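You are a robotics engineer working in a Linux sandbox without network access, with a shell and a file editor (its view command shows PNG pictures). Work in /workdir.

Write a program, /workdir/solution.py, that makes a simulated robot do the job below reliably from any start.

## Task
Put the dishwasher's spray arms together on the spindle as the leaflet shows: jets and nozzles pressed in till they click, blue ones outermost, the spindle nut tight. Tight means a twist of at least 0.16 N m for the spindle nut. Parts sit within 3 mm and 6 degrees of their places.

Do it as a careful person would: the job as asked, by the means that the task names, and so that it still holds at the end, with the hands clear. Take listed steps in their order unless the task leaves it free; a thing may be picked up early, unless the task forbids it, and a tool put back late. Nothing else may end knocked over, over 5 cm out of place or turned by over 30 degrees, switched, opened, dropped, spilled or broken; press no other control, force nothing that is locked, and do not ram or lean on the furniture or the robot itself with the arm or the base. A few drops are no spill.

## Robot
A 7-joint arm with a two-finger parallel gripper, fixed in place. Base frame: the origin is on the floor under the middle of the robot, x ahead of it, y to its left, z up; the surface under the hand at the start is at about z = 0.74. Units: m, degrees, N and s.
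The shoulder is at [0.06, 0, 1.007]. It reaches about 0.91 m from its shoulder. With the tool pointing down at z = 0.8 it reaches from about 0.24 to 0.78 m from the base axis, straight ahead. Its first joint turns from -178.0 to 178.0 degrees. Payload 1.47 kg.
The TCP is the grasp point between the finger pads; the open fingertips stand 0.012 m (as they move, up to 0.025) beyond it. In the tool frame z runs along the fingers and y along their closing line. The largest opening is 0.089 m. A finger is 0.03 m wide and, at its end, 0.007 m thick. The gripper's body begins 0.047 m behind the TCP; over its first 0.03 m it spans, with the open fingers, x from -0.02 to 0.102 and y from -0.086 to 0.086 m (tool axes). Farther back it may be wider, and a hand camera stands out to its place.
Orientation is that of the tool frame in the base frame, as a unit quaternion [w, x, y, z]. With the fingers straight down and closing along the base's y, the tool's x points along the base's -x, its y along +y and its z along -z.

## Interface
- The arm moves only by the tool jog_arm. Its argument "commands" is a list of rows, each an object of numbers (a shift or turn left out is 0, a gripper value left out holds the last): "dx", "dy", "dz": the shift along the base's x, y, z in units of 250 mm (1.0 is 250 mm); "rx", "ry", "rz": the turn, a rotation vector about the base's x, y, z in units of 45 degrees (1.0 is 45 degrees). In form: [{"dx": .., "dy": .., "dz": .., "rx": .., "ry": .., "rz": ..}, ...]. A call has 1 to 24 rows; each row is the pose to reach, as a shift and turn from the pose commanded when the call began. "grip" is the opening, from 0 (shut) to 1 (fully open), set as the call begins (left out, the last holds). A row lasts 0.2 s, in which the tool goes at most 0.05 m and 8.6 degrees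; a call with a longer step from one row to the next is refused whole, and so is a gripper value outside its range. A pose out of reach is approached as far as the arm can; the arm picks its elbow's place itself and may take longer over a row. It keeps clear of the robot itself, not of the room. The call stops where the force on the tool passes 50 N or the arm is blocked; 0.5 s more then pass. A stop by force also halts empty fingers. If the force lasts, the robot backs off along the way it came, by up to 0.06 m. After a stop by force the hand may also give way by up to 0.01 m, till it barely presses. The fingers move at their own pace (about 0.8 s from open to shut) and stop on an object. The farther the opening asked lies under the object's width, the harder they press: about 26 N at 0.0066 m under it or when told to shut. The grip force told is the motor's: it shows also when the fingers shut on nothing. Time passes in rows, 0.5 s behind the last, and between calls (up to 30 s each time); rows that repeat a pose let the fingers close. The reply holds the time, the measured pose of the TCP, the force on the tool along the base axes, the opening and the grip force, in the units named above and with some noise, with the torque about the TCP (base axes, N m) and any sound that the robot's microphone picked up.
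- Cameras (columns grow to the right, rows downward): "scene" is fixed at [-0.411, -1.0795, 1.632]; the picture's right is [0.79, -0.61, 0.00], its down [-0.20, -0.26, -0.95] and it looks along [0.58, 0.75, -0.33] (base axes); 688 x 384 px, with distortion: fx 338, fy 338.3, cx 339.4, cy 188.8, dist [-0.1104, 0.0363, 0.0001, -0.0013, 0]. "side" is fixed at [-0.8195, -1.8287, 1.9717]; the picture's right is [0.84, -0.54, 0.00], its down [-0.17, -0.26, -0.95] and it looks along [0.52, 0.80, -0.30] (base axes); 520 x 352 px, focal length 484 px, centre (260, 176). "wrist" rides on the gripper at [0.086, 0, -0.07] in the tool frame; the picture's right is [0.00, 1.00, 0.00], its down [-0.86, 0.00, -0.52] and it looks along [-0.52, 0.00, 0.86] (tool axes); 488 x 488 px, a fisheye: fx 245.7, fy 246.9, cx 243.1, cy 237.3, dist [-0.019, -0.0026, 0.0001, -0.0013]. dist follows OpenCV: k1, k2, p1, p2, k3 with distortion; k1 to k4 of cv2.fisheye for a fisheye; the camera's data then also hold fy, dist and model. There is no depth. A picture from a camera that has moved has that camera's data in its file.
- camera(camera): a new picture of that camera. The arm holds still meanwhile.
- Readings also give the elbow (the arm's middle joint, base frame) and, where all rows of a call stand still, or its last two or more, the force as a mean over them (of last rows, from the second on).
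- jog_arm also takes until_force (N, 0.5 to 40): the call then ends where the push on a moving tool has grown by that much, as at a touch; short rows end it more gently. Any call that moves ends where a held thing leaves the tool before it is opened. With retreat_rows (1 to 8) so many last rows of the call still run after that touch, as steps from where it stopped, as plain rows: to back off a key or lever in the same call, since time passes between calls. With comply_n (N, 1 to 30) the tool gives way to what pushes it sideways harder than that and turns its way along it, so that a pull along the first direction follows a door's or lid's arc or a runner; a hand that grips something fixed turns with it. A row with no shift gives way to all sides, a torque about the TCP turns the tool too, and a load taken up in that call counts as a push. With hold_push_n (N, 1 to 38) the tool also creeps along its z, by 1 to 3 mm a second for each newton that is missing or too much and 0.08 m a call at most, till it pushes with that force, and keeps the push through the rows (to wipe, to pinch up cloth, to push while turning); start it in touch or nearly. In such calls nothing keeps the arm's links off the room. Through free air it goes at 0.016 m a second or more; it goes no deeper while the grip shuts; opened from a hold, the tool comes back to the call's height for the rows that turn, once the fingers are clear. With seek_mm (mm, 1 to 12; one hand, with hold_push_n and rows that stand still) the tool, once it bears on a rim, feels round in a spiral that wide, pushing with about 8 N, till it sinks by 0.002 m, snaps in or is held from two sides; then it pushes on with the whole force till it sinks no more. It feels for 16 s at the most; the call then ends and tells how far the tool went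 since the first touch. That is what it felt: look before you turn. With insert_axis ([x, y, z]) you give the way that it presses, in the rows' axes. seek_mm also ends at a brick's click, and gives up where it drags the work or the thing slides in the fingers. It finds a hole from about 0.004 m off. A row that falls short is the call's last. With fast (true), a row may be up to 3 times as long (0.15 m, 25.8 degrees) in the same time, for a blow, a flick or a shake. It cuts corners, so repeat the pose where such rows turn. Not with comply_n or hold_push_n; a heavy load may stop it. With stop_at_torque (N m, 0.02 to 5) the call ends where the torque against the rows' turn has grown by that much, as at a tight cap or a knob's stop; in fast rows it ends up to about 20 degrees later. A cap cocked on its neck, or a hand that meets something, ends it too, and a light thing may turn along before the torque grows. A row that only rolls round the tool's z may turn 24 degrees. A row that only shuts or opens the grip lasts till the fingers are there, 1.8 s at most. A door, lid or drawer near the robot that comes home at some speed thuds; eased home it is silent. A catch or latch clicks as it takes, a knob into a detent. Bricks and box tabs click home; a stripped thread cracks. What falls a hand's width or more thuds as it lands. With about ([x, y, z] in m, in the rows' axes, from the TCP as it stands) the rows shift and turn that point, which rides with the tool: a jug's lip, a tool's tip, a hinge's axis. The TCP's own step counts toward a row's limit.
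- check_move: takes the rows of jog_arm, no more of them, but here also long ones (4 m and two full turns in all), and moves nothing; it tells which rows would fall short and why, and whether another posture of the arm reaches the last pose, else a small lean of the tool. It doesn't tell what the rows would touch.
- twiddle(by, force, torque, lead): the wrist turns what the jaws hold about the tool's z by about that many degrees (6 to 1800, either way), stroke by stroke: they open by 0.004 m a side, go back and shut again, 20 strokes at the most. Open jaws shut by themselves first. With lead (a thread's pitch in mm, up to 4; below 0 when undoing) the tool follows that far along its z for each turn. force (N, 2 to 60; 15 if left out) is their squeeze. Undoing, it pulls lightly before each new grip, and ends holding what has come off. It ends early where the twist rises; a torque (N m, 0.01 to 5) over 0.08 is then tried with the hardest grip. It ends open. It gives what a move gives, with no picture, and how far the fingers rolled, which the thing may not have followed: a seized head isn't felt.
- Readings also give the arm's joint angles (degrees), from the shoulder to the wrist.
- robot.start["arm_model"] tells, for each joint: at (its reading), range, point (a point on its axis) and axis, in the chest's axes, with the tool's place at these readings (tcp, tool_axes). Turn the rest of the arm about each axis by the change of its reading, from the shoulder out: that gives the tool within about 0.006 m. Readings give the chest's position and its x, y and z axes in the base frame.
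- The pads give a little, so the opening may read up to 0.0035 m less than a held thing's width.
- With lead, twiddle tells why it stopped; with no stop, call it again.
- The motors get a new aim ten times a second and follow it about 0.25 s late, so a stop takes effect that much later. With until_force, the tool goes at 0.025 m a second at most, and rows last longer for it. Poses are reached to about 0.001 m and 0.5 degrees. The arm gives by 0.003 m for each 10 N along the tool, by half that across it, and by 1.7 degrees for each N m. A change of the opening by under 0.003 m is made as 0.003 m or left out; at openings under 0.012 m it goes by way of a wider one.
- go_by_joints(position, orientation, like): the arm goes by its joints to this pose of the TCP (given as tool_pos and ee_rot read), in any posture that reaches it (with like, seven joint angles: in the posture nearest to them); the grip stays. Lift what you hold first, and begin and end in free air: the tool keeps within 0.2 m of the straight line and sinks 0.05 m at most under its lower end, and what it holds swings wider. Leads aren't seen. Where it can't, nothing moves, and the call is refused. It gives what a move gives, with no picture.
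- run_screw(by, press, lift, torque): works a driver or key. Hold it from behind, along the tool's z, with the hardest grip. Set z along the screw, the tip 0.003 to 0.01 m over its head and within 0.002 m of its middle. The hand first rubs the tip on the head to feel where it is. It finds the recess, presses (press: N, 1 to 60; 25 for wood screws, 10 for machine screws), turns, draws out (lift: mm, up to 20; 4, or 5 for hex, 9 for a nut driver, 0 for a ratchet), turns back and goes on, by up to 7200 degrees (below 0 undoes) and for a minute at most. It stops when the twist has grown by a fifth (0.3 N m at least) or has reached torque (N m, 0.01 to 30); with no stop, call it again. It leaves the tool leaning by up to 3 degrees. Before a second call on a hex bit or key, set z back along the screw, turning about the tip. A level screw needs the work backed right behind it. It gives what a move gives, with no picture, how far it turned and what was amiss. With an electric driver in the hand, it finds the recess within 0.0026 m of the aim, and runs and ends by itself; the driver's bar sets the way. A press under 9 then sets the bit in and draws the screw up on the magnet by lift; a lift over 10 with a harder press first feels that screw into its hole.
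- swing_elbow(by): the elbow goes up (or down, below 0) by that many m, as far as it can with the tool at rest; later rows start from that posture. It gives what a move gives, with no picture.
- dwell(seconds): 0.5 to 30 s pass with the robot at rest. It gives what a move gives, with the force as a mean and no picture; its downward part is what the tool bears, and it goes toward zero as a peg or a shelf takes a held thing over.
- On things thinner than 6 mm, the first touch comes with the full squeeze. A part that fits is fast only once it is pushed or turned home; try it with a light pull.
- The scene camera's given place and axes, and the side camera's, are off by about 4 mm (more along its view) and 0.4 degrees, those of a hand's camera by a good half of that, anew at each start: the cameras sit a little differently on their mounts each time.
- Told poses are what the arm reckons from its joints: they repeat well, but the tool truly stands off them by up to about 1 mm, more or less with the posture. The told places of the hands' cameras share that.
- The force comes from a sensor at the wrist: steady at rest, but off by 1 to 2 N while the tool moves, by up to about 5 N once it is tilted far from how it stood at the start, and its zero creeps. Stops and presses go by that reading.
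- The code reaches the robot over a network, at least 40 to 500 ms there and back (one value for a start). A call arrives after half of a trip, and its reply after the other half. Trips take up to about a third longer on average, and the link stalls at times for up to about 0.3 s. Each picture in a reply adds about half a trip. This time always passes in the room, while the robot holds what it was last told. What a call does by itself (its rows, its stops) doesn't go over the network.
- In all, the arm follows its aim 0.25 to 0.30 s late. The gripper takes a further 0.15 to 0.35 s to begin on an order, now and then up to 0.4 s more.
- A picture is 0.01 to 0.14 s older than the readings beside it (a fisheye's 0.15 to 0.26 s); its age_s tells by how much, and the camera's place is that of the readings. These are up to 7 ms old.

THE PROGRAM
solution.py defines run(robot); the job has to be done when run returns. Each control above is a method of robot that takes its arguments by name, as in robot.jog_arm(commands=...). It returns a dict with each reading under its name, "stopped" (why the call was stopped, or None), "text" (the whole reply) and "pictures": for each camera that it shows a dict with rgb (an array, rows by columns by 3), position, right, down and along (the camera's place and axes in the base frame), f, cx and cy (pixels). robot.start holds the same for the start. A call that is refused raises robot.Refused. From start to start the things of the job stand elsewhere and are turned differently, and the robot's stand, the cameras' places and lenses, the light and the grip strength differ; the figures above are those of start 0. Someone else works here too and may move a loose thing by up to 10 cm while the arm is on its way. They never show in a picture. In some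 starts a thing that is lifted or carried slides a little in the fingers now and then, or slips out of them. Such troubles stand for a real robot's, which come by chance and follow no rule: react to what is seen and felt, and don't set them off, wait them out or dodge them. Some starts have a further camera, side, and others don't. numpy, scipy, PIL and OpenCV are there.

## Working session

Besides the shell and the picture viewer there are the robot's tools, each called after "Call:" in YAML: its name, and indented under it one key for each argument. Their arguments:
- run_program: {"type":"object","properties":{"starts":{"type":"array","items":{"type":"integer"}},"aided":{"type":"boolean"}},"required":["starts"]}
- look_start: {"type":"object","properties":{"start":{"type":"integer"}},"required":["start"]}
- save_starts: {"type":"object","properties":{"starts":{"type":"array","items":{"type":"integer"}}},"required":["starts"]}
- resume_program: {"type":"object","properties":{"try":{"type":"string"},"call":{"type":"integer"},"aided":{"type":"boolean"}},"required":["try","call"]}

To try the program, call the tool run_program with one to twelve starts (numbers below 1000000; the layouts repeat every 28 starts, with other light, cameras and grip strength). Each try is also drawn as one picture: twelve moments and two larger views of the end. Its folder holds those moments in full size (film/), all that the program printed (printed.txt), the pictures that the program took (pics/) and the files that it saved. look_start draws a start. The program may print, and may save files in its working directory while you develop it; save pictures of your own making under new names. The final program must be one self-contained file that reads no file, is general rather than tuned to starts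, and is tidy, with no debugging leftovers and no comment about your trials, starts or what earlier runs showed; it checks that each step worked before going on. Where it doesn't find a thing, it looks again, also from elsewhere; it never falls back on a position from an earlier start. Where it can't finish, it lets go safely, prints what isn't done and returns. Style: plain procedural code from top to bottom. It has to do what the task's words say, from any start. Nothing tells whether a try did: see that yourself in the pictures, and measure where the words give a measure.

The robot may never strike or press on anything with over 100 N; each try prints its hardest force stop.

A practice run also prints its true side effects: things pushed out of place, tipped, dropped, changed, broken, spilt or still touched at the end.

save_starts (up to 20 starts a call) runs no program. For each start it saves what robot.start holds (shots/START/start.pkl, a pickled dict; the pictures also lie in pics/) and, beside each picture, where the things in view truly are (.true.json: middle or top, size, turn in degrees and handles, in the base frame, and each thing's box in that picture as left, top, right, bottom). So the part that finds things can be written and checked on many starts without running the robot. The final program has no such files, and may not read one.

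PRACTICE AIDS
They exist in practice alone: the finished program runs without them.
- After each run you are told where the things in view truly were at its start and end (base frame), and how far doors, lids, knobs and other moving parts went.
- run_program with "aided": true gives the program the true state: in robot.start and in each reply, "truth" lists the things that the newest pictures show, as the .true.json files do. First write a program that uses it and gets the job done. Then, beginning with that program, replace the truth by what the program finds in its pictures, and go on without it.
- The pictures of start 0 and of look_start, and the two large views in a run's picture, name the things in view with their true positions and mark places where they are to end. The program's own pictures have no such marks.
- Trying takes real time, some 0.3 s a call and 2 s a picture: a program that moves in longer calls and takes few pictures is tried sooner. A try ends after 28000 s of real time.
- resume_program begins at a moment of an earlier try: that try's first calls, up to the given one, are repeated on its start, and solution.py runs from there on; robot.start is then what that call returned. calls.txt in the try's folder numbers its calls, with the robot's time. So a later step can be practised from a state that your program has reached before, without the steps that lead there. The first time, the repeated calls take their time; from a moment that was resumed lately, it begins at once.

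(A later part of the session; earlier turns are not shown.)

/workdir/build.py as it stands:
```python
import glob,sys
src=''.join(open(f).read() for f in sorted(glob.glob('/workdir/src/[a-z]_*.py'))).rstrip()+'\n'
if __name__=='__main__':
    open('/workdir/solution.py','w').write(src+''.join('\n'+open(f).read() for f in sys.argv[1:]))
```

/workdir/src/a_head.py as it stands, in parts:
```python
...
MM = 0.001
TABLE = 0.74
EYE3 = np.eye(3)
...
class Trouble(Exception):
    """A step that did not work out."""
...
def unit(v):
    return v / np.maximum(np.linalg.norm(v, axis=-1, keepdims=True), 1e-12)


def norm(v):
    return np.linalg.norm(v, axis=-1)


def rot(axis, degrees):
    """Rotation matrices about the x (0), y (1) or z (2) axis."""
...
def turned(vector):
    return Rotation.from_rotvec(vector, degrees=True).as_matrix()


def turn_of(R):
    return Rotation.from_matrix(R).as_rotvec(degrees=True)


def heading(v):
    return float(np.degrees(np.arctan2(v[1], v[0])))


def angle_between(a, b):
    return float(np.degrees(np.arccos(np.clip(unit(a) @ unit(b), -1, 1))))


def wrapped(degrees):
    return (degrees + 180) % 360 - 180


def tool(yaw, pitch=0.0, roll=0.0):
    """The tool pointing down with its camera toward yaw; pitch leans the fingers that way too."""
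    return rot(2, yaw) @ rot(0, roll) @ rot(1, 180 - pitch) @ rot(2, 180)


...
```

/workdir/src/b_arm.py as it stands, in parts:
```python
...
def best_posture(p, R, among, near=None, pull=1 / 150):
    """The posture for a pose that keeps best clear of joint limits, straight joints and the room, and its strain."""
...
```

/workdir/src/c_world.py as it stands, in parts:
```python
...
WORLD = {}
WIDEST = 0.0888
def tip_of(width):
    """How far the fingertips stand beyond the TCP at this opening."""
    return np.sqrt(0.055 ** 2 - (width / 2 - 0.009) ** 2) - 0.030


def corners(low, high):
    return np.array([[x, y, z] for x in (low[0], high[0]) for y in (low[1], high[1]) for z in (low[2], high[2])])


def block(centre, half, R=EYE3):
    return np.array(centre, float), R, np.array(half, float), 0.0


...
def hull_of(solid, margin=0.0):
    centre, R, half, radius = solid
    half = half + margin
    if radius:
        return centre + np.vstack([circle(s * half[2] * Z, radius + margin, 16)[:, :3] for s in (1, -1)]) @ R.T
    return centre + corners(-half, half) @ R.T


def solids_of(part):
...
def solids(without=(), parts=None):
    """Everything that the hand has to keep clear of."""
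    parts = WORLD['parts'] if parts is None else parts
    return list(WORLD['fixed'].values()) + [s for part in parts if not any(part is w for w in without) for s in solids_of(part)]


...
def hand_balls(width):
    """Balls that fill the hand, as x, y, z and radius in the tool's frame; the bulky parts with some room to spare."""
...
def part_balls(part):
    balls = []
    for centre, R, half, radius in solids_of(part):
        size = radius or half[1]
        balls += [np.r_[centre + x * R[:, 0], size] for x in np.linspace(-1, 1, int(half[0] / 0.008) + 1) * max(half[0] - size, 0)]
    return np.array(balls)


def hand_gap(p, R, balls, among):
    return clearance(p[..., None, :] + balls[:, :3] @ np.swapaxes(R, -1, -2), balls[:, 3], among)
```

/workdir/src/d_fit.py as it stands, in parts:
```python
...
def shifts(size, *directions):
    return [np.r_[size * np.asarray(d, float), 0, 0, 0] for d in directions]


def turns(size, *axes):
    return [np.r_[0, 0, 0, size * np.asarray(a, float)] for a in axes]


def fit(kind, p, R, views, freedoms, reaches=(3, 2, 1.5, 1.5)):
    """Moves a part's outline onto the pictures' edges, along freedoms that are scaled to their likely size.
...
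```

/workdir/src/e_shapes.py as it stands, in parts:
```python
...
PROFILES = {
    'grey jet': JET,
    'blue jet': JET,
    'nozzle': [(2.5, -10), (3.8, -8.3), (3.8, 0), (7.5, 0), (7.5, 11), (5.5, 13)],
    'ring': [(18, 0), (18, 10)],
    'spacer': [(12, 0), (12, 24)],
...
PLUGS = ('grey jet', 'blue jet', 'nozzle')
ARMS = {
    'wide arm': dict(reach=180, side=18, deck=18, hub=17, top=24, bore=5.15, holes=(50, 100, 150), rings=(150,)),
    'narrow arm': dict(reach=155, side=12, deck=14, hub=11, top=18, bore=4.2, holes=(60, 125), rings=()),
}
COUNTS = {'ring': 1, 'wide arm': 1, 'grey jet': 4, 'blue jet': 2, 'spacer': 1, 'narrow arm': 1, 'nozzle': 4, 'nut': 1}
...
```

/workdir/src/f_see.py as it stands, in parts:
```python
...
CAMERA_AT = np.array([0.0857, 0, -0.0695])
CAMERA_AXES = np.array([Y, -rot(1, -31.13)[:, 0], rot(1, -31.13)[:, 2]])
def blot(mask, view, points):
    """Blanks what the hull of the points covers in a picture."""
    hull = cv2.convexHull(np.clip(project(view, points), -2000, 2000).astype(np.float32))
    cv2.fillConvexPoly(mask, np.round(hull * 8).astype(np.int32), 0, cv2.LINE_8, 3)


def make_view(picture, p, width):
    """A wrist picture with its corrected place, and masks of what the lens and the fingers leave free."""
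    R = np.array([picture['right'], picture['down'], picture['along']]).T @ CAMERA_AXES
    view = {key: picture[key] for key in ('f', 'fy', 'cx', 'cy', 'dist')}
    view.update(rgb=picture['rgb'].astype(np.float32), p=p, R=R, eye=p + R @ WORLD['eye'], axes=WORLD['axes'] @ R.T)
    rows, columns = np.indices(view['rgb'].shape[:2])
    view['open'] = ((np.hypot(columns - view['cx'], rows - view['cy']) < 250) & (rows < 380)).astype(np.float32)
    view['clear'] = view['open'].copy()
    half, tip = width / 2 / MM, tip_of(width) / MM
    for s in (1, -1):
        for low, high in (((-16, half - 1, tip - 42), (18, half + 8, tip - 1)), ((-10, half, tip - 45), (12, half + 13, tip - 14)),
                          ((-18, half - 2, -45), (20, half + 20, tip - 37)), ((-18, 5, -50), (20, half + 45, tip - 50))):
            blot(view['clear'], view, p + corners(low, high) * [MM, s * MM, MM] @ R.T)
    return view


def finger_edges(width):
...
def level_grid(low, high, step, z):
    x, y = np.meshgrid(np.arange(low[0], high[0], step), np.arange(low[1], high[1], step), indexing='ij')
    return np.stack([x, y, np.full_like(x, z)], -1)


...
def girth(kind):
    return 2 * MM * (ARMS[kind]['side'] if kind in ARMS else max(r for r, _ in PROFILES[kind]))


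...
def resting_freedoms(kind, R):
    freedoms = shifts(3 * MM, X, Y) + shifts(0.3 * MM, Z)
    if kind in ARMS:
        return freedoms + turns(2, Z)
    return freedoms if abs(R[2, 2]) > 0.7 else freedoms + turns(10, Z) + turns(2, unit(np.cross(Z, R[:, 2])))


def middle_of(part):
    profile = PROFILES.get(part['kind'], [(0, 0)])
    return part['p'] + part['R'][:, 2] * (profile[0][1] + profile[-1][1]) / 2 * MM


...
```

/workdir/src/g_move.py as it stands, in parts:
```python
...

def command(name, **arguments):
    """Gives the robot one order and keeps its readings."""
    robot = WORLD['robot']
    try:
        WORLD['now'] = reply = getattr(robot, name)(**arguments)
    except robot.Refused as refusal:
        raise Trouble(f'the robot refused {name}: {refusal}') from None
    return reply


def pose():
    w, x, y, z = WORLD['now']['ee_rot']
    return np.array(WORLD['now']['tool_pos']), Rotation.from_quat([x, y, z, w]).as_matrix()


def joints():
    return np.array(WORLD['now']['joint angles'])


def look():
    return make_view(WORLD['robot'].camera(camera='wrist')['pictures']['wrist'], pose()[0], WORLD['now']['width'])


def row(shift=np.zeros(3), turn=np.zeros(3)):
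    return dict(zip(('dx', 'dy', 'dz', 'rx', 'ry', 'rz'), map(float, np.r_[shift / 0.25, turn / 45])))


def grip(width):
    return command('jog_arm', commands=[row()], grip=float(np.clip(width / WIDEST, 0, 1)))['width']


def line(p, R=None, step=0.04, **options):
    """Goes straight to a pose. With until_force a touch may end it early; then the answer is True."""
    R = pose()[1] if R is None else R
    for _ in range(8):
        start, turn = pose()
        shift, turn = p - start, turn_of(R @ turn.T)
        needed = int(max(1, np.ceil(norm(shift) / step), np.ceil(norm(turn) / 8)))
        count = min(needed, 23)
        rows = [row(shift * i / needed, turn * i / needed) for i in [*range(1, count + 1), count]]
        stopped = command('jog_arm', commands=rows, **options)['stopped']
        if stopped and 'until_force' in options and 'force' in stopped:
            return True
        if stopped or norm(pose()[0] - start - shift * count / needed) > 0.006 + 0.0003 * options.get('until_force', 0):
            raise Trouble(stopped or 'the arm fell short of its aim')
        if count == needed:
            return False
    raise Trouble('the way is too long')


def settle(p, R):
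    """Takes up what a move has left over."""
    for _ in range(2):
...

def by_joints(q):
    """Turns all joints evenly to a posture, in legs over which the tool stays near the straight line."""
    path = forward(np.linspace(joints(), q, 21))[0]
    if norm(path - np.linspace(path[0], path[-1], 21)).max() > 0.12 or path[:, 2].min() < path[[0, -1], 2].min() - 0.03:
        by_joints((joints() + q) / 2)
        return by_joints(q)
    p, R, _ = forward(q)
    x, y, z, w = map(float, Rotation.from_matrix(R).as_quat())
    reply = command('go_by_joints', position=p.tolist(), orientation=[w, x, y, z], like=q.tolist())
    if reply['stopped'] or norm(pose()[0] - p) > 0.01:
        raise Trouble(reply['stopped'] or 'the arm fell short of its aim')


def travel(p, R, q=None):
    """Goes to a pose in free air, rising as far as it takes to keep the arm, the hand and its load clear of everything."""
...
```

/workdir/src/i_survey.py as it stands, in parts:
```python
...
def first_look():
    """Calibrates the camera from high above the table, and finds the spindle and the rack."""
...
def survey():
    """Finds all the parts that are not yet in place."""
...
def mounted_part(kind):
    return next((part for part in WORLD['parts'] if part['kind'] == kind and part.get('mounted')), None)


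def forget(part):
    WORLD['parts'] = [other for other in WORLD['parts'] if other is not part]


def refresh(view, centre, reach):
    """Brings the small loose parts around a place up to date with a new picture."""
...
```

```bash
cd /workdir && python3 - <<'E'
s=open('src/g_move.py').read()
a=s.index("def command(name"); b=s.index("def pose():")
s=s[:a]+'''def command(name, aim=None, **arguments):
    """Gives the robot one order and keeps its readings, and the pose that the next rows will count from."""
    robot = WORLD['robot']
    try:
        WORLD['now'] = reply = getattr(robot, name)(**arguments)
    except robot.Refused as refusal:
        raise Trouble(f'the robot refused {name}: {refusal}') from None
    WORLD['aim'] = aim if aim and not reply['stopped'] else pose()
    return reply


'''+s[b:]
a=s.index("def grip(width)"); b=s.index("def by_joints(q):")
s=s[:a]+'''def grip(width):
    return command('jog_arm', WORLD['aim'], commands=[row()], grip=float(np.clip(width / WIDEST, 0, 1)))['width']


def line(p, R=None, step=0.04, **options):
    """Goes straight to a pose. With until_force a touch may end it early; then the answer is True."""
    R = WORLD['aim'][1] if R is None else R
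    while True:
        start, facing = WORLD['aim']
        shift, turn = p - start, turn_of(R @ facing.T)
        needed = int(max(1, np.ceil(norm(shift) / step), np.ceil(norm(turn) / 8)))
        count = min(needed, 23)
        rows = [row(shift * i / needed, turn * i / needed) for i in [*range(1, count + 1), count]]
        aim = start + shift * count / needed, turned(turn * count / needed) @ facing
        stopped = command('jog_arm', aim, commands=rows, **options)['stopped']
        if stopped and 'until_force' in options and 'force' in stopped:
            return True
        if stopped or norm(pose()[0] - aim[0]) > 0.005 + 0.0015 * options.get('until_force', 0):
            WORLD['aim'] = pose()
            raise Trouble(stopped or 'the arm fell short of its aim')
        if count == needed:
            return False


'''+s[b:]
s=s.replace("command('go_by_joints', position","command('go_by_joints', (p, R), position")
s=s.replace("""    if reply['stopped'] or norm(pose()[0] - p) > 0.01:
        raise""","""    if reply['stopped'] or norm(pose()[0] - p) > 0.01:
        WORLD['aim'] = pose()
        raise""")
open('src/g_move.py','w').write(s)

s=open('src/f_see.py').read()
s=s.replace("""            blot(view['clear'], view, p + corners(low, high) * [MM, s * MM, MM] @ R.T)
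    return view""","""            blot(view['clear'], view, p + corners(low, high) * [MM, s * MM, MM] @ R.T)
    for solid in solids_of(WORLD['held']) if WORLD['held'] else ():
        blot(view['clear'], view, p + hull_of(solid, 0.002) @ R.T)
    return view""")
open('src/f_see.py','w').write(s)
E
cat > src/h_plan.py <<'E'
# ---------------------------------------------------------------- choosing grasps

HOVER = 0.06
STRAIN = 9.0


def is_upright(part):
    return part['R'][2, 2] > 0.7


def is_lying(part):
    return abs(part['R'][2, 2]) < 0.7


def hull_of_part(part):
    return np.vstack([hull_of(solid) for solid in solids_of(part)])


def floor_under(part):
    """The height of the top that a part rests on."""
    lowest = part['p'][2] if is_upright(part) else hull_of_part(part)[:, 2].min()
    return lowest if lowest > TABLE + 0.005 else TABLE


def holds(part, skew):
    """Where the pads can meet a part: that point, the width there and the tool's heading."""
    kind, p, R = part['kind'], part['p'], part['R']
    if kind in ARMS:
        return [(p + R @ [x * MM, 0, ARMS[kind]['deck'] * 0.7 * MM], girth(kind), heading(R[:, 0]) + turn)
                for x in (0, 12, -12, 26, -26) for turn in (0, 180)]
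    bottom, top = PROFILES[kind][0][1] * MM, PROFILES[kind][-1][1] * MM
    if not is_lying(part):
        return [(p + R[:, 2] * top * (0.7 if is_upright(part) else 0.35), girth(kind), yaw) for yaw in range(0, 360, 15)]
    yaw, middle = heading(R[:, 2]), middle_of(part)
    if skew:
        spans = [(turn, (hull_of_part(part) - middle) @ rot(2, turn)[:, 1]) for turn in range(0, 360, 15)]
        return [(middle + rot(2, turn)[:, 1] * (span.max() + span.min()) / 2, round(np.ptp(span), 3), turn) for turn, span in spans]
    return ([(p + R[:, 2] * (0.0066 if kind in PLUGS else top / 2), girth(kind), yaw + turn) for turn in (0, 180)]
            + [(middle, top - bottom, yaw + turn) for turn in (90, 270)])


def fingertips(width):
    return corners((-0.0155, -width / 2 - 0.007, tip_of(width)), (0.0155, width / 2 + 0.007, tip_of(width)))


def grasps(part, among, skew):
    """Grasps that keep the fingers off everything else, each with its cost; the arm's reach is not yet weighed."""
    found, floor = [], floor_under(part)
    rolls = (0, 6, -6, 12, -12) if (part['kind'] in ARMS or is_lying(part)) and not skew else (0,)
    for spot, width, yaw in holds(part, skew):
        for pitch, roll, inset in itertools.product((-10, -5, 0, 12, 25, 38, 50), rolls, (5, 10, 15, 25)):
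            R = tool(yaw, pitch, roll)
            p = spot - R @ [(inset - 15) * MM, 0, tip_of(width)]
            lowest = (p + fingertips(width + 0.004) @ R.T)[:, 2].min()
            depth = (lowest - floor - 0.001) / -R[2, 2]
            if depth > 0.0025:
                cost = (roll / 6) ** 2 + max(0.0055 - depth, 0) / 0.001 + (pitch / 60) ** 2 + abs(inset - 15) / 20
                if part['kind'] in ARMS:
                    cost += (norm((spot - part['p'])[:2]) / 0.02) ** 2
                found.append(dict(p=p + R[:, 2] * min(depth, 0.022), R=R, width=width, cost=cost, skew=skew))
    others, kept = [s for s in among if s is not WORLD['fixed']['table']], []
    for width in {g['width'] for g in found}:
        group = [g for g in found if g['width'] == width]
        p, R = np.array([g['p'] for g in group]), np.array([g['R'] for g in group])
        off_table = hand_gap(p, R, hand_balls(width)[-14:], [WORLD['fixed']['table']]) > 0.004
        for play in (0.014, 0.007):
            gap = np.min([hand_gap(p + z * Z, R, hand_balls(width + play), others) for z in (0, 0.01, 0.025, 0.04, HOVER)], 0)
            kept += [dict(g, open=width + play, cost=g['cost'] + (play < 0.01) + (max(0.006 - room, 0) / 0.003) ** 2)
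                     for g, room, fine in zip(group, gap, off_table) if fine and room > (0.003 if play > 0.01 else 0.0008)]
    return sorted(kept, key=lambda g: g['cost'])


def strain_at(p, R, among, rise, near=None):
    """The posture for hovering over a pose, and the strain of coming down from there."""
    q, high = best_posture(p + rise * Z, R, among, near)
    if high > STRAIN:
        return None, np.inf
    low, strain = best_posture(p, R, among, q, 1 / 10)
    return (q, max(high, strain)) if strain <= STRAIN and norm(low - q) < 60 else (None, np.inf)


def swing(a, b):
    """The least turn that takes direction a to b."""
    return turned(unit(np.cross(a, b)) * angle_between(a, b))


def gripped(part, p, R):
    """A part's pose in the frame of a tool that shuts on it at p, R: the pads centre it and turn it square."""
    held = dict(part, p=(part['p'] - p) @ R, R=R.T @ part['R'], down=-Z @ R)
    middle, side, axis = middle_of(held), held['R'][:, 1], held['R'][:, 2]
    if part['kind'] in ARMS:
        turn = swing(side, Y * np.sign(side[1]))
    else:
        turn = swing(axis, axis * [1, 0, 1] if abs(axis[1]) < 0.8 else Y * np.sign(axis[1]))
    return dict(held, p=middle * [1, 0, 1] + turn @ (held['p'] - middle), R=turn @ held['R'])


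def hand_for(held, p, R):
    """The tool's pose that brings a held part to p, R."""
    turn = R @ held['R'].T
    return p - turn @ held['p'], turn


def can_seat(held):
    """Whether a grasp leaves the part's seating face free and lets the camera look down on it."""
    axis, tips = held['R'][:, 2], fingertips(girth(held['kind']))
    if held['kind'] == 'nut':
        return axis[2] < -0.998 and abs(held['p'][0]) < 0.002
    level = abs(axis[1]) < 0.25 and axis[0] > -0.1 and axis[2] < 0.1
    return level and ((tips * [1, 0, 1] - held['p']) @ axis).min() > 0.0004


def deliveries(held, seat, among):
    """The turns about a seat's axis in which the hand can bring a held part down on it, each with its strain and posture."""
    balls, found = hand_balls(girth(held['kind']) + 0.008), []
    balls[:, 3] -= 0.002 * (balls[:, 3] < 0.004)
    outward = heading(seat['R'].T @ seat['p']) - heading(held['R'].T @ (X + Z))
    for spin in (0, 180) if held['kind'] in ARMS else outward + np.arange(-90, 91, 15):
        R = seat['R'] @ rot(2, spin)
        p, turn = hand_for(held, seat['p'], R)
        if hand_gap(p + np.linspace(0, seat['rise'], 8)[:, None] * Z, turn, balls, among).min() > 0.0005:
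            q, strain = strain_at(p, turn, among, seat['rise'])
            if q is not None:
                found.append((strain, R, q))
    return found


def plan(part, among, weigh=lambda held: 0, skew=False):
    """The cheapest grasp, with the cost of what follows it given by weigh; None if there is none."""
    best, tried, body = None, 0, part_balls(part)
    if hand_gap(np.arange(0.03, 0.15, 0.01)[:, None] * Z, EYE3, body, among).min() < -0.003:
        return None
    for grasp in grasps(part, among, skew):
        if tried > 60 or (best and grasp['cost'] > best['total'] - 2):
            break
        after = weigh(gripped(part, grasp['p'], grasp['R']))
        if np.isfinite(after) and not (best and grasp['cost'] + after > best['total']):
            q, strain = strain_at(grasp['p'], grasp['R'], among, HOVER, joints())
            tried += bool(best)
            if q is not None and not (best and grasp['cost'] + after + strain >= best['total']):
                best = dict(grasp, q=q, total=grasp['cost'] + after + strain)
    return best


def plan_direct(part, seat, among):
    """A grasp in which the part can go straight to its seat."""
    strains = {}

    def weigh(held):
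        if not can_seat(held):
            return np.inf
        key = tuple(np.round(np.r_[held['p'] * 300, held['R'][:, 2] * 20]))
        if key not in strains:
            strains[key] = min((way[0] for way in deliveries(held, seat, among)), default=np.inf)
        return strains[key]

    return plan(part, among, weigh)


E
cat > src/j_job.py <<'E'
# ---------------------------------------------------------------- taking and laying down

STACK = {'ring': 35, 'wide arm': 45, 'spacer': 69, 'narrow arm': 93, 'nut': 124}
HEADINGS = {'wide arm': 90, 'narrow arm': 60}


def loose_parts(kind=None):
    return [part for part in WORLD['parts'] if not part.get('mounted') and kind in (None, part['kind'])]


def level_frame(part):
    """A frame on the part's middle that only turns about the vertical, as far as the part's shape shows that turn."""
    axis = part['R'][:, 0] if part['kind'] in ARMS else part['R'][:, 2] if is_lying(part) else X
    return np.r_[middle_of(part)[:2], 0], rot(2, heading(axis))


def follow(grasp, before, part):
    """The grasp, shifted and turned as the part has been found to be."""
    (a, A), (b, B) = level_frame(before), level_frame(part)
    return dict(grasp, p=b + B @ A.T @ (grasp['p'] - a), R=B @ A.T @ grasp['R'])


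def look_again(part, view):
    """Brings a part and the small ones around it up to date; one that has gone calls for a new survey."""
    if part['kind'] in ARMS:
        freedoms = resting_freedoms(part['kind'], part['R'])
        part['p'], part['R'], support = fit(part['kind'], part['p'], part['R'], [view], freedoms, (6, 4, 3, 2, 1.5))
        note('arm again', support)
        if support < 0.5:
            forget(part)
    refresh(view, middle_of(part), 0.06)
    if not any(part is other for other in WORLD['parts']):
        raise Trouble(f"the {part['kind']} is no longer where it was")


def take(part, grasp):
    """Picks a part up. If it does not lie as was thought, that is noted and the answer is False."""
    note('TAKE', part['kind'], middle_of(part) / MM, 'axis', part['R'][:, 2], 'tool', grasp['R'][:, 2], 'total', grasp['total'], grasp['skew'])
    if abs(WORLD['now']['width'] - grasp['open']) > 0.002:
        grip(grasp['open'])
    travel(grasp['p'] + HOVER * Z, grasp['R'], grasp['q'])
    before, above = dict(part), look()
    look_again(part, above)
    if norm(middle_of(part) - middle_of(before)) > 0.005 or angle_between(part['R'][:, 2], before['R'][:, 2]) > 15:
        note('changed', middle_of(part) / MM, part['R'][:, 2])
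        return False
    grasp, others = follow(grasp, before, part), [s for s in solids([part]) if s is not WORLD['fixed']['table']]
    if hand_gap(grasp['p'] + np.linspace(0, HOVER, 7)[:, None] * Z, grasp['R'], hand_balls(grasp['open']), others).min() < -0.0003:
        note('no room')
        return False
    line(grasp['p'] + 0.035 * Z, grasp['R'])
    touched = line(grasp['p'], grasp['R'], step=0.005, until_force=5)
    before, beside = dict(part), look()
    beside['clear'] = beside['open']
    freedoms = resting_freedoms(part['kind'], part['R']) + shifts(MM, Z)
    support = fit(part['kind'], part['p'], part['R'], [beside], freedoms)[2]
    p, R, _ = fit(part['kind'], part['p'], part['R'], [above, beside], freedoms)
    note('beside', support, (p - part['p']) / MM, angle_between(part['R'][:, 2], R[:, 2]))
    if support > 0.45 and norm((p - part['p'])[:2]) < 0.003 and pose()[0][2] < grasp['p'][2] + 0.002:
        part.update(p=p, R=R)
        grasp = follow(grasp, before, part)
        if not touched and norm(grasp['p'] - WORLD['aim'][0]) > 0.7 * MM:
            line(grasp['p'], grasp['R'])
        if (0.012 if grasp['skew'] else grasp['width'] - 0.004) < grip(0) < grasp['width'] + 0.003:
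            forget(part)
            WORLD['held'] = dict(gripped(part, *pose()), width=WORLD['now']['width'])
            line(WORLD['aim'][0] + 0.03 * Z)
            return True
        grip(grasp['open'])
    line(pose()[0] + HOVER * Z)
    look_again(part, look())
    return False


def held_pose():
    p, R = pose()
    return p + R @ WORLD['held']['p'], R @ WORLD['held']['R']


def let_go(play=0.008):
    WORLD['held'] = None
    grip(WORLD['now']['width'] + play)


def seat_on_spindle(kind):
    return dict(p=WORLD['spindle'] + STACK[kind] * MM * Z, R=rot(2, HEADINGS.get(kind, 0)), rise=(142 - STACK[kind]) * MM)


def seat_in_arm(arm, hole):
    return dict(p=arm['p'] + arm['R'] @ hole, R=arm['R'], rise=0.025)


def holes_of(kind):
    return [np.array([side * x, 0, ARMS[kind]['deck']]) * MM for x in ARMS[kind]['holes'] for side in (1, -1)]


def arms_to_come(kind):
    """The solids of the arms, with their jets, that go on the spindle before a part of this kind has its turn."""
    earlier = list(COUNTS)[:list(COUNTS).index(kind)]
    return [solid for arm in ARMS if arm in earlier and not mounted_part(arm)
            for solid in solids_of(dict(seat_on_spindle(arm), kind=arm, filled=holes_of(arm)))]


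def ways_to_lay(held):
    """Poses of the tool that lay a held part on free table in front of the spindle, the nearest first."""
    kind, axis, down = held['kind'], held['R'][:, 2], held['down']
    if kind in PLUGS and abs(axis @ down) > 0.5:
        down = unit(Z - axis * axis[2] + 1e-3 * X)
    elif kind not in PLUGS and abs(axis[2]) > 0.5:
        down = axis * np.sign(axis[2])
    if down[2] < 0.6:
        down = 0.6 * Z + 0.8 * unit(down * [1, 1, 0])
    (x, y, _), (here, facing) = WORLD['spindle'], pose()
    spots = level_grid((0.38, y - 0.36), (x - 0.06, y + 0.37), 0.02, TABLE).reshape(-1, 3)
    others, body, ways = [s for s in solids() if s is not WORLD['fixed']['table']], part_balls(held), []
    for yaw in range(0, 360, 30):
        R = tool(yaw) @ swing(down, Z)
        lowest = (np.vstack([hull_of_part(held), fingertips(held['width'])]) @ R.T)[:, 2].min()
        places = spots - R @ middle_of(held) * [1, 1, 0] - lowest * Z
        room = hand_gap(places, R, body, others)
        cost = (norm(places - here) / 0.2 + norm(turn_of(R @ facing.T)) / 120 + (0.05 - room) / 0.015
                + np.maximum(np.abs(norm(spots[:, :2]) - 0.52) - 0.08, 0) / 0.04 + np.maximum(spots[:, 0] - x + 0.14, 0) / 0.04)
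        ways += [(c, p, R) for c, p, gap in zip(cost, places, room) if gap > 0.012]
    return sorted(ways, key=lambda way: way[0])


def lay_down():
    """Lays the held part where the hand can get at it later on."""
    held, among = WORLD['held'], solids()
    later, balls = among + arms_to_come(held['kind']), np.vstack([hand_balls(held['width'] + 0.014), part_balls(held)])
    above = [solid for solid in later if solid is not WORLD['fixed']['table']]
    for _, p, R in ways_to_lay(held)[:400]:
        if hand_gap(p + np.linspace(0, 0.1, 6)[:, None] * Z, R, balls, above).min() < 0.008:
            continue
        q, strain = strain_at(p, R, among, 0.035, joints())
        laid = dict(held, p=p + R @ held['p'], R=R @ held['R'])
        if strain < 4 and plan(laid, later):
            break
    else:
        raise Trouble(f"there is no free place for the {held['kind']}")
    travel(p + 0.035 * Z, R, q)
    view = look()
    refresh(view, middle_of(laid), 0.05)
    if hand_gap(p, R, balls, [s for part in loose_parts() for s in solids_of(part)]) < 0.002:
        raise Trouble('something has been put in the way')
    line(p - 0.001 * Z, R, step=0.004, until_force=5)
    p, R = held_pose()
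    let_go(0.012)
    WORLD['parts'].append(dict(kind=held['kind'], p=p, R=R, merit=0))
    line(pose()[0] + 0.04 * Z)


def move_aside(part):
    """Lays a part elsewhere; if the hand cannot get at it, what is in the way is moved first."""
    among = solids([part])
    grasp = plan(part, among) or (is_lying(part) and plan(part, among, skew=True))
    if not grasp:
        raise Trouble(f"the hand cannot get at the {part['kind']}")
    if take(part, grasp):
        lay_down()


def clear_the_way():
    """Lays aside the parts that the arms would put out of reach once they are on the spindle."""
    for _ in range(20):
        for part in loose_parts():
            if part['kind'] != 'wide arm' and not part.get('handy'):
                grasp = plan(part, solids([part]) + arms_to_come(part['kind']))
                part['handy'] = bool(grasp) and (grasp['total'] < 3 or grasp['total'] < plan(part, solids([part]))['total'] + 1.5)
                if not part['handy']:
                    move_aside(part)
                    break
        else:
            return


def fetch(kind, seat):
    """Takes a part of this kind in a grasp that suits its seat; one that lies badly is first laid elsewhere."""
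    for _ in range(6):
        parts = sorted(loose_parts(kind), key=lambda part: abs(norm(part['p'][:2]) - 0.52))
        if not parts:
            raise Trouble(f'no {kind} is to be seen')
        for part in parts:
            grasp = plan_direct(part, seat, solids([part]))
            if grasp:
                break
        if not grasp:
            move_aside(parts[0])
        elif take(part, grasp):
            return
    raise Trouble(f'no {kind} could be taken')


# ---------------------------------------------------------------- putting parts in place

def measure_held(view):
    """Measures how the held part sits in the fingers, in case it has slid or turned."""
    held, tries = WORLD['held'], []
    seen = dict(view, eye=WORLD['eye'], axes=WORLD['axes'], clear=view['open'])
    ray = unit(middle_of(held) - WORLD['eye'])
    across = np.cross(ray, Y)
    for slide in (0, 3, -3, 6, -6):
        loose = 3 if slide else 1
        freedoms = shifts(loose * MM, across) + shifts(0.2 * MM, ray) + shifts(0.4 * MM, Y) + turns(loose, Y) + turns(1, X, Z)
        p, R, support = fit(held['kind'], held['p'] + slide * MM * across, held['R'], [seen], freedoms)
        tries.append((support - 0.1 * (loose > 1), p, R))
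    support, p, R = max(tries, key=lambda t: t[0])
    note('held', held['kind'], np.array([t[0] for t in tries]), (p - held['p']) / MM, turn_of(R @ held['R'].T), 'at', p / MM, R[:, 2] * 100)
    held['p'], held['R'] = p, R
    note(check_held())


def measure_arm(arm, view):
    """Measures how a mounted arm has turned and tilted on the spindle."""
    seat = seat_on_spindle(arm['kind'])['p']
    level = rot(2, heading(arm['R'][:, 0]))
    freedoms = shifts(0.7 * MM, X, Y) + shifts(0.3 * MM, Z) + turns(3, Z) + turns(1, level[:, 1]) + turns(0.5, level[:, 0])
    tries = [fit(arm['kind'], seat, rot(2, turn) @ level, [view], freedoms, (5, 3, 2, 1.5, 1.5)) for turn in (0, 2, -2, 4, -4)]
    arm['p'], arm['R'], support = max(tries, key=lambda t: t[2])
    note('arm', support, (arm['p'] - seat) / MM, heading(arm['R'][:, 0]), arm['R'][2, :2] * 57.3)
    if support < 0.4:
        raise Trouble(f"the {arm['kind']} does not stand as it was left")


def carry(seat):
    """Brings the held part over its seat, and takes a picture there."""
    held = WORLD['held']
    ways = deliveries(held, seat, solids())
    if not ways:
        raise Trouble(f"the {held['kind']} cannot be brought to its place in this grasp")
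    _, R, q = min(ways, key=lambda way: way[0] + norm(way[2] - joints()) / 150)
    travel(*hand_for(held, seat['p'] + seat['rise'] * Z, R), q)
    view = look()
    measure_held(view)
    return view


def aimed(p, axis=Z):
    """The tool's pose that puts the held part at p with its axis along the given one, by the least turn."""
    R = WORLD['aim'][1] @ WORLD['held']['R']
    return hand_for(WORLD['held'], p, swing(R[:, 2], axis) @ R)


def height_over(p):
    return held_pose()[0][2] - p[2]


def thread_on(kind):
    """Lowers a ring, an arm or a sleeve down the spindle to its seat."""
    seat = seat_on_spindle(kind)
    fetch(kind, seat)
    carry(seat)
    line(*aimed(seat['p'] + (seat['rise'] - 0.008) * Z))
    for _ in range(3):
        line(np.r_[WORLD['aim'][0][:2], pose()[0][2] - height_over(seat['p']) - 0.003], step=0.005, until_force=7)
        note('seated', (held_pose()[0] - seat['p']) / MM)
        if height_over(seat['p']) < 0.003:
            turn = wrapped(2 * (heading(held_pose()[1][:, 0]) - heading(seat['R'][:, 0]))) / 2
            WORLD['parts'].append(dict(kind=kind, p=seat['p'], R=rot(2, turn) @ seat['R'], mounted=True, filled=[]))
            let_go(0.012)
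            line(pose()[0] + 0.03 * Z)
            return
        command('jog_arm', commands=[row()] * 2, hold_push_n=6, seek_mm=4, insert_axis=[0, 0, -1])
    raise Trouble(f'the {kind} sticks on the spindle')


def heard(sound):
    return any(text.startswith('heard') and sound in text for text in WORLD['now']['text'].split('\n'))


def press_in(kind, arm, hole):
    """Sets a jet or a nozzle into its hole and presses till it clicks."""
    fetch(kind, seat_in_arm(arm, hole))
    measure_arm(arm, carry(seat_in_arm(arm, hole)))
    held, sag = WORLD['held'], 0.055 * abs(hole[0])
    for _ in range(3):
        seat = seat_in_arm(arm, hole)['p']
        axis = unit(Z + 0.03 * unit((seat - arm['p']) * [1, 1, 0]))
        line(*aimed(seat + 0.014 * Z, axis))
        line(*aimed(seat - sag * Z, axis), step=0.003, until_force=5)
        high = height_over(seat - sag * Z)
        note('high', high / MM)
        if high < 0.005:
            break
        ray = unit(held['p'] - WORLD['eye'])
        held['p'] = held['p'] + ray * np.clip((0.01 - high) / (pose()[1] @ ray)[2], -0.004, 0.004)
        line(pose()[0] + (sag + 0.015) * Z)
        view = look()
        measure_held(view)
        measure_arm(arm, view)
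    else:
        raise Trouble(f'the {kind} does not find its hole')
    for force in (20, 27, 34):
        line(WORLD['aim'][0] - 0.04 * Z, step=0.002, until_force=force)
        if heard('snap'):
            break
    else:
        raise Trouble(f'the {kind} does not click')
    arm['filled'].append(hole)
    arm.update(p=seat_on_spindle(arm['kind'])['p'], R=seat_on_spindle(arm['kind'])['R'])
    line(*aimed(seat_in_arm(arm, hole)['p']), step=0.005)
    let_go()
    line(WORLD['aim'][0] + 0.03 * Z)


def screw_on():
    """Sets the nut on the spindle's thread and turns it till it is tight."""
    seat = seat_on_spindle('nut')
    fetch('nut', seat)
    carry(seat)
    line(*aimed(seat['p'] + 0.008 * Z))
    line(*aimed(seat['p'] - 0.005 * Z), step=0.002, until_force=4)
    note('nut', (held_pose()[0] - seat['p']) / MM)
    WORLD['held'] = None
    for _ in range(4):
        command('twiddle', by=1800, lead=1.25, torque=0.25)
        note(WORLD['now']['text'][-400:]); look(); show('nut','arm')


# ---------------------------------------------------------------- the job

def steps():
    """The leaflet's steps, each as the part's kind and, for a jet or a nozzle, its arm and hole."""
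    wide, narrow = holes_of('wide arm'), holes_of('narrow arm')
    return ([('ring', None, None), ('wide arm', None, None)]
            + [('grey jet', 'wide arm', hole) for hole in wide[:4]] + [('blue jet', 'wide arm', hole) for hole in wide[4:]]
            + [('spacer', None, None), ('narrow arm', None, None)]
            + [('nozzle', 'narrow arm', hole) for hole in narrow] + [('nut', None, None)])


def do_step(kind, arm, hole):
    if kind == 'wide arm':
        clear_the_way()
    if kind == 'nut':
        screw_on()
    elif arm:
        press_in(kind, mounted_part(arm), hole)
    else:
        thread_on(kind)


def recover():
    """Frees the hand after a step has gone wrong."""
    if WORLD['held'] and WORLD['now']['width'] < WORLD['held']['width'] - 0.004:
        WORLD['held'] = None
    line(pose()[0] + 0.03 * Z)
    if WORLD['held']:
        lay_down()
    survey()


def run(robot):
    fresh(robot)
    first_look()
    survey()
    note(overview())
    for step in steps():
        for attempt in range(3):
            try:
                note('STEP', step)
                do_step(*step)
                break
            except Trouble as trouble:
                print(f'{step[0]}: {trouble}')
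                recover()
        else:
            return
E
cat > dev.py <<'E'
import pickle, builtins, time
np.set_printoptions(precision=2,suppress=True,linewidth=200)
_log=open('log.txt','w'); _n=[0,0]
def note(*a):
    _log.write('    '+' '.join('%.2f'%x if isinstance(x,float) else str(x) for x in a)+'\n'); _log.flush()
def print(*a,**k):
    builtins.print(*a,**k); note('PRINT',*a)
_STD=('time_s','tool_pos','ee_rot','wrist_f','moment','width','grip_f','joint','elbow','chest','stopped','mean force')
_NAMES={'ring':'bearing ring','spacer':'spacer sleeve','nut':'spindle nut','grey jet':'grey wash jet','blue jet':'blue drive jet','nozzle':'brass rinse nozzle','wide arm':'wide wash arm','narrow arm':'narrow rinse arm'}
class Spy:
    def __init__(s,robot): s.r=robot; s.Refused=robot.Refused; s.start=robot.start; s.truth=robot.start.get('truth',[])
    def __getattr__(s,name):
        def f(**kw):
            import sys
            fr=sys._getframe(1); who=[]; aim=fr.f_locals.get('aim')
            while fr and len(who)<3:
                if fr.f_code.co_name not in('command','<listcomp>','do_step'): who.append(fr.f_code.co_name)
                fr=fr.f_back
            try: r=getattr(s.r,name)(**kw)
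            except s.Refused as e: note('REFUSED',name,e,kw.get('like'),joints()); raise
            _n[0]+=1
            if name=='camera':
                s.truth=r.get('truth',[]); W={k:v for k,v in WORLD.items() if k!='robot'}
                pickle.dump(dict(r,pose=WORLD['now'],world=W),open(f'p{_n[0]}.pkl','wb')); _log.write(f'{_n[0]} PIC {"<".join(who)} cpu {time.process_time():.0f}\n')
            else:
                extra=[l[:400] for l in r['text'].split('\n') if l and not l.startswith(_STD)]
                opt={k:v for k,v in kw.items() if k not in('commands','position','orientation','like','grip')}
                err='' if aim is None else np.round((r['tool_pos']-aim[0])/MM,1)
                _log.write(f"{_n[0]} {r['time_s']:.0f}s {'<'.join(who)} {opt or ''} {np.round(np.array(r['tool_pos'])/MM,1)} e{err} F{r['wrist_force']} w{r['width']*1e3:.1f} {(r['stopped'] or '').replace('the force on the tool changed by as much as was asked','touch')[:200]} {extra or ''}"+(f" q{np.round(r['joint angles'])}" if name=='go_by_joints' else '')+'\n')
            _log.flush(); return r
        return f
def show(*names):
    for t in WORLD['robot'].truth:
        if any(n in t['name'] for n in names) and t['centre'][2]>0.77 and 'leaf' not in t['name']: note('T',t['name'],t['centre'],t['yaw'],t['tilt'],t['foot_top_z'])
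def check_held():
    h=WORLD['held']; p,R=held_pose(); c=middle_of(dict(h,p=p,R=R))+(R[:,2]*ARMS[h['kind']]['top']/2*MM if h['kind'] in ARMS else 0)
    T=[t for t in WORLD['robot'].truth if t['name']==_NAMES[h['kind']]]
    if not T: return 'no truth'
    t=min(T,key=lambda t:norm(c-t['centre'])); return f"true-est (tool) {np.round((t['centre']-c)@pose()[1]/MM,1)} tilt true {t['tilt']} est {angle_between(R[:,2],Z):.1f}"
def overview():
    return '\n    '.join(f"{p['kind']} {np.round((middle_of(p)-WORLD['spindle'])/MM)} Rz {p['R'][2,2]:.2f} m {p.get('merit',0):.2f}" for p in loose_parts())
def fresh(robot):
    robot=Spy(robot)
    WORLD.update(robot=robot,now=robot.start,eye=CAMERA_AT,axes=CAMERA_AXES,fixed={'table':block((0.65,0,0.64),(0.42,1.5,0.1))},parts=[],held=None)
    WORLD['aim']=pose()
E
python3 build.py dev.py && python3 -c "import solution" && rm -f log.txt
```

```text
(no output)
```

Call:
run_program:
  starts: [9,1,4]
  aided: true

```text
start 9: the program ran to its end; ended at 998 s after 573 calls; force stops 0; side effects: none; picture: runs/019_start9/film.png
truly, at the start (base frame, m): bearing ring middle [0.615, -0.245, 0.745], turned -171.0 degrees; wide wash arm middle [0.52, -0.249, 0.752], turned -94.0 degrees; spacer sleeve middle [0.577, -0.482, 0.752], turned 136.0 degrees; narrow rinse arm middle [0.728, -0.167, 0.749], turned -111.0 degrees; blue drive jet middle [0.769, 0.059, 0.749], turned 64.0 degrees; grey wash jet middle [0.414, 0.109, 0.749], turned 29.0 degrees; grey wash jet middle [0.81, 0.136, 0.749], turned -40.0 degrees; grey wash jet middle [0.409, 0.038, 0.749], turned 51.0 degrees; grey wash jet middle [0.594, -0.016, 0.749], turned -99.0 degrees; blue drive jet middle [0.662, 0.317, 0.749], turned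 -141.0 degrees; brass rinse nozzle middle [0.692, 0.257, 0.747], turned 175.0 degrees; brass rinse nozzle middle [0.576, 0.058, 0.747], turned 16.0 degrees; spindle nut middle [0.66, -0.405, 0.749], turned 13.0 degrees; red knob middle [0.55, 0.385, 0.754], turned -90.0 degrees; lock collar middle [0.55, 0.465, 0.749], turned -90.0 degrees; portion ring middle [0.64, 0.385, 0.746], turned -90.0 degrees
truly, at the end (base frame, m): bearing ring middle [0.65, -0.106, 0.78], turned -133.0 degrees; wide wash arm middle [0.65, -0.106, 0.797], turned -91.0 degrees; spacer sleeve middle [0.65, -0.105, 0.821], turned 172.0 degrees; narrow rinse arm middle [0.65, -0.105, 0.842], turned -123.0 degrees; blue drive jet middle [0.646, -0.256, 0.805], turned -141.0 degrees; grey wash jet middle [0.651, -0.056, 0.805], turned -171.0 degrees; grey wash jet middle [0.647, -0.206, 0.805], turned -168.0 degrees; grey wash jet middle [0.649, -0.156, 0.805], turned -179.0 degrees; grey wash jet middle [0.652, -0.006, 0.805], turned -134.0 degrees; brass rinse nozzle middle [0.499, -0.023, 0.747], turned 30.0 degrees; brass rinse nozzle middle [0.576, 0.058, 0.747], turned 16.0 degrees; spindle nut middle [0.66, -0.405, 0.749], turned 13.0 degrees; axle rod middle [0.503, -0.735, 0.757], turned -90.0 degrees
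grey jet: the grey jet does not find its hole
grey jet: the robot refused go_by_joints: it found no way there; nothing moved
blue jet: the robot refused go_by_joints: it found no way there; nothing moved
nozzle: the nozzle does not find its hole
nozzle: the nozzle does not find its hole
nozzle: the nozzle does not find its hole

start 1: the program ran to its end; ended at 225 s after 115 calls; force stops 0; side effects: none; picture: runs/019_start1/film.png
truly, at the start (base frame, m): bearing ring middle [0.615, -0.239, 0.745], turned 102.0 degrees; wide wash arm middle [0.554, -0.107, 0.752], turned -90.0 degrees; spacer sleeve middle [0.451, -0.312, 0.752], turned 120.0 degrees; narrow rinse arm middle [0.744, -0.064, 0.749], turned -91.0 degrees; grey wash jet middle [0.423, -0.158, 0.749], turned 38.0 degrees; grey wash jet middle [0.444, 0.153, 0.749], turned 21.0 degrees; grey wash jet middle [0.719, -0.115, 0.749], turned -14.0 degrees; grey wash jet middle [0.634, -0.027, 0.749], turned -162.0 degrees; blue drive jet middle [0.474, -0.127, 0.749], turned -88.0 degrees; brass rinse nozzle middle [0.7, 0.288, 0.747], turned 13.0 degrees; brass rinse nozzle middle [0.503, 0.078, 0.747], turned -175.0 degrees; brass rinse nozzle middle [0.632, 0.032, 0.747], turned 59.0 degrees; brass rinse nozzle middle [0.426, 0.074, 0.747], turned -83.0 degrees; spindle nut middle [0.727, -0.35, 0.749], turned 41.0 degrees
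truly, at the end (base frame, m): bearing ring middle [0.65, -0.105, 0.78], turned 138.0 degrees; wide wash arm middle [0.554, -0.107, 0.752], turned -90.0 degrees; spacer sleeve middle [0.451, -0.312, 0.752], turned 120.0 degrees; narrow rinse arm middle [0.744, -0.064, 0.749], turned -91.0 degrees; grey wash jet middle [0.423, -0.158, 0.749], turned 38.0 degrees; grey wash jet middle [0.444, 0.153, 0.749], turned 21.0 degrees; grey wash jet middle [0.719, -0.115, 0.749], turned -14.0 degrees; grey wash jet middle [0.685, -0.008, 0.749], turned 106.0 degrees; blue drive jet middle [0.474, -0.127, 0.749], turned -88.0 degrees; brass rinse nozzle middle [0.503, 0.078, 0.747], turned -175.0 degrees; brass rinse nozzle middle [0.464, -0.006, 0.748], turned -30.0 degrees; brass rinse nozzle middle [0.426, 0.074, 0.747], turned -83.0 degrees; spindle nut middle [0.727, -0.35, 0.749], turned 41.0 degrees; axle rod middle [0.503, -0.735, 0.757], turned -90.0 degrees
wide arm: the grey jet is no longer where it was
wide arm: the hand cannot get at the grey jet
wide arm: the hand cannot get at the grey jet

start 4: the program crashed; ended at 197 s after 101 calls; force stops 0; side effects: none; picture: runs/019_start4/film.png
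truly, at the start (base frame, m): bearing ring middle [0.795, -0.243, 0.745], turned -60.0 degrees; wide wash arm middle [0.517, -0.001, 0.752], turned 0.0 degrees; spacer sleeve middle [0.71, 0.095, 0.752], turned -91.0 degrees; narrow rinse arm middle [0.764, 0.04, 0.749], turned 85.0 degrees; blue drive jet middle [0.505, 0.178, 0.749], turned 15.0 degrees; grey wash jet middle [0.626, 0.437, 0.749], turned 61.0 degrees; grey wash jet middle [0.523, 0.122, 0.749], turned 96.0 degrees; grey wash jet middle [0.568, 0.068, 0.749], turned 171.0 degrees; grey wash jet middle [0.583, 0.197, 0.749], turned -8.0 degrees; blue drive jet middle [0.699, 0.201, 0.749], turned -12.0 degrees; brass rinse nozzle middle [0.487, 0.237, 0.747], turned -84.0 degrees; brass rinse nozzle middle [0.685, 0.049, 0.747], turned -92.0 degrees; brass rinse nozzle middle [0.648, 0.22, 0.747], turned 61.0 degrees; brass rinse nozzle middle [0.571, 0.135, 0.747], turned 99.0 degrees; spindle nut middle [0.615, -0.125, 0.749], turned 105.0 degrees
truly, at the end (base frame, m): bearing ring middle [0.651, 0.095, 0.78], turned -7.0 degrees; wide wash arm middle [0.65, 0.095, 0.797], turned -90.0 degrees; narrow rinse arm middle [0.764, 0.04, 0.749], turned 85.0 degrees; blue drive jet middle [0.505, 0.178, 0.749], turned 15.0 degrees; grey wash jet middle [0.568, 0.068, 0.749], turned 171.0 degrees; grey wash jet middle [0.583, 0.197, 0.749], turned -8.0 degrees; brass rinse nozzle middle [0.487, 0.237, 0.747], turned -84.0 degrees; brass rinse nozzle middle [0.497, -0.083, 0.748], turned 150.0 degrees; brass rinse nozzle middle [0.457, 0.317, 0.748], turned 150.0 degrees; brass rinse nozzle middle [0.571, 0.135, 0.747], turned 99.0 degrees; spindle nut middle [0.615, -0.125, 0.749], turned 105.0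 degrees; spray arm leaflet middle [0.914, 0.095, 0.873], turned -90.0 degrees
grey jet: the held thing left the tool; the commanded pose is now the measured one
Traceback (most recent call last):
  File "solution.py", line 1333, in run
    do_step(*step)
    ~~~~~~~^^^^^^^
  File "solution.py", line 1309, in do_step
    press_in(kind, mounted_part(arm), hole)
    ~~~~~~~~^^^^^^^^^^^^^^^^^^^^^^^^^^^^^^^
  File "solution.py", line 1246, in press_in
    measure_arm(arm, carry(seat_in_arm(arm, hole)))
                     ~~~~~^^^^^^^^^^^^^^^^^^^^^^^^
  File "solution.py", line 1204, in carry
    travel(*hand_for(held, seat['p'] + seat['rise'] * Z, R), q)
    ~~~~~~^^^^^^^^^^^^^^^^^^^^^^^^^^^^^^^^^^^^^^^^^^^^^^^^^^^^^
  File "solution.py", line 693, in travel
    by_joints(stop)
    ~~~~~~~~~^^^^^^
  File "solution.py", line 651, in by_joints
    by_joints((joints() + q) / 2)
    ~~~~~~~~~^^^^^^^^^^^^^^^^^^^^
  File "solution.py", line 658, in by_joints
    raise Trouble(reply['stopped'] or 'the arm fell short of its aim')
<run_path>.Trouble: the held thing left the tool; the commanded pose is now the measured one

During handling of the above exception, another exception occurred:

Traceback (most recent call last):
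  File "solution.py", line 1337, in run
    recover()
    ~~~~~~~^^
  File "solution.py", line 1318, in recover
    line(pose()[0] + 0.03 * Z)
    ~~~~^^^^^^^^^^^^^^^^^^^^^^
  File "solution.py", line 642, in line
    raise Trouble(stopped or 'the arm fell short of its aim')
<run_path>.Trouble: the arm fell short of its aim
```

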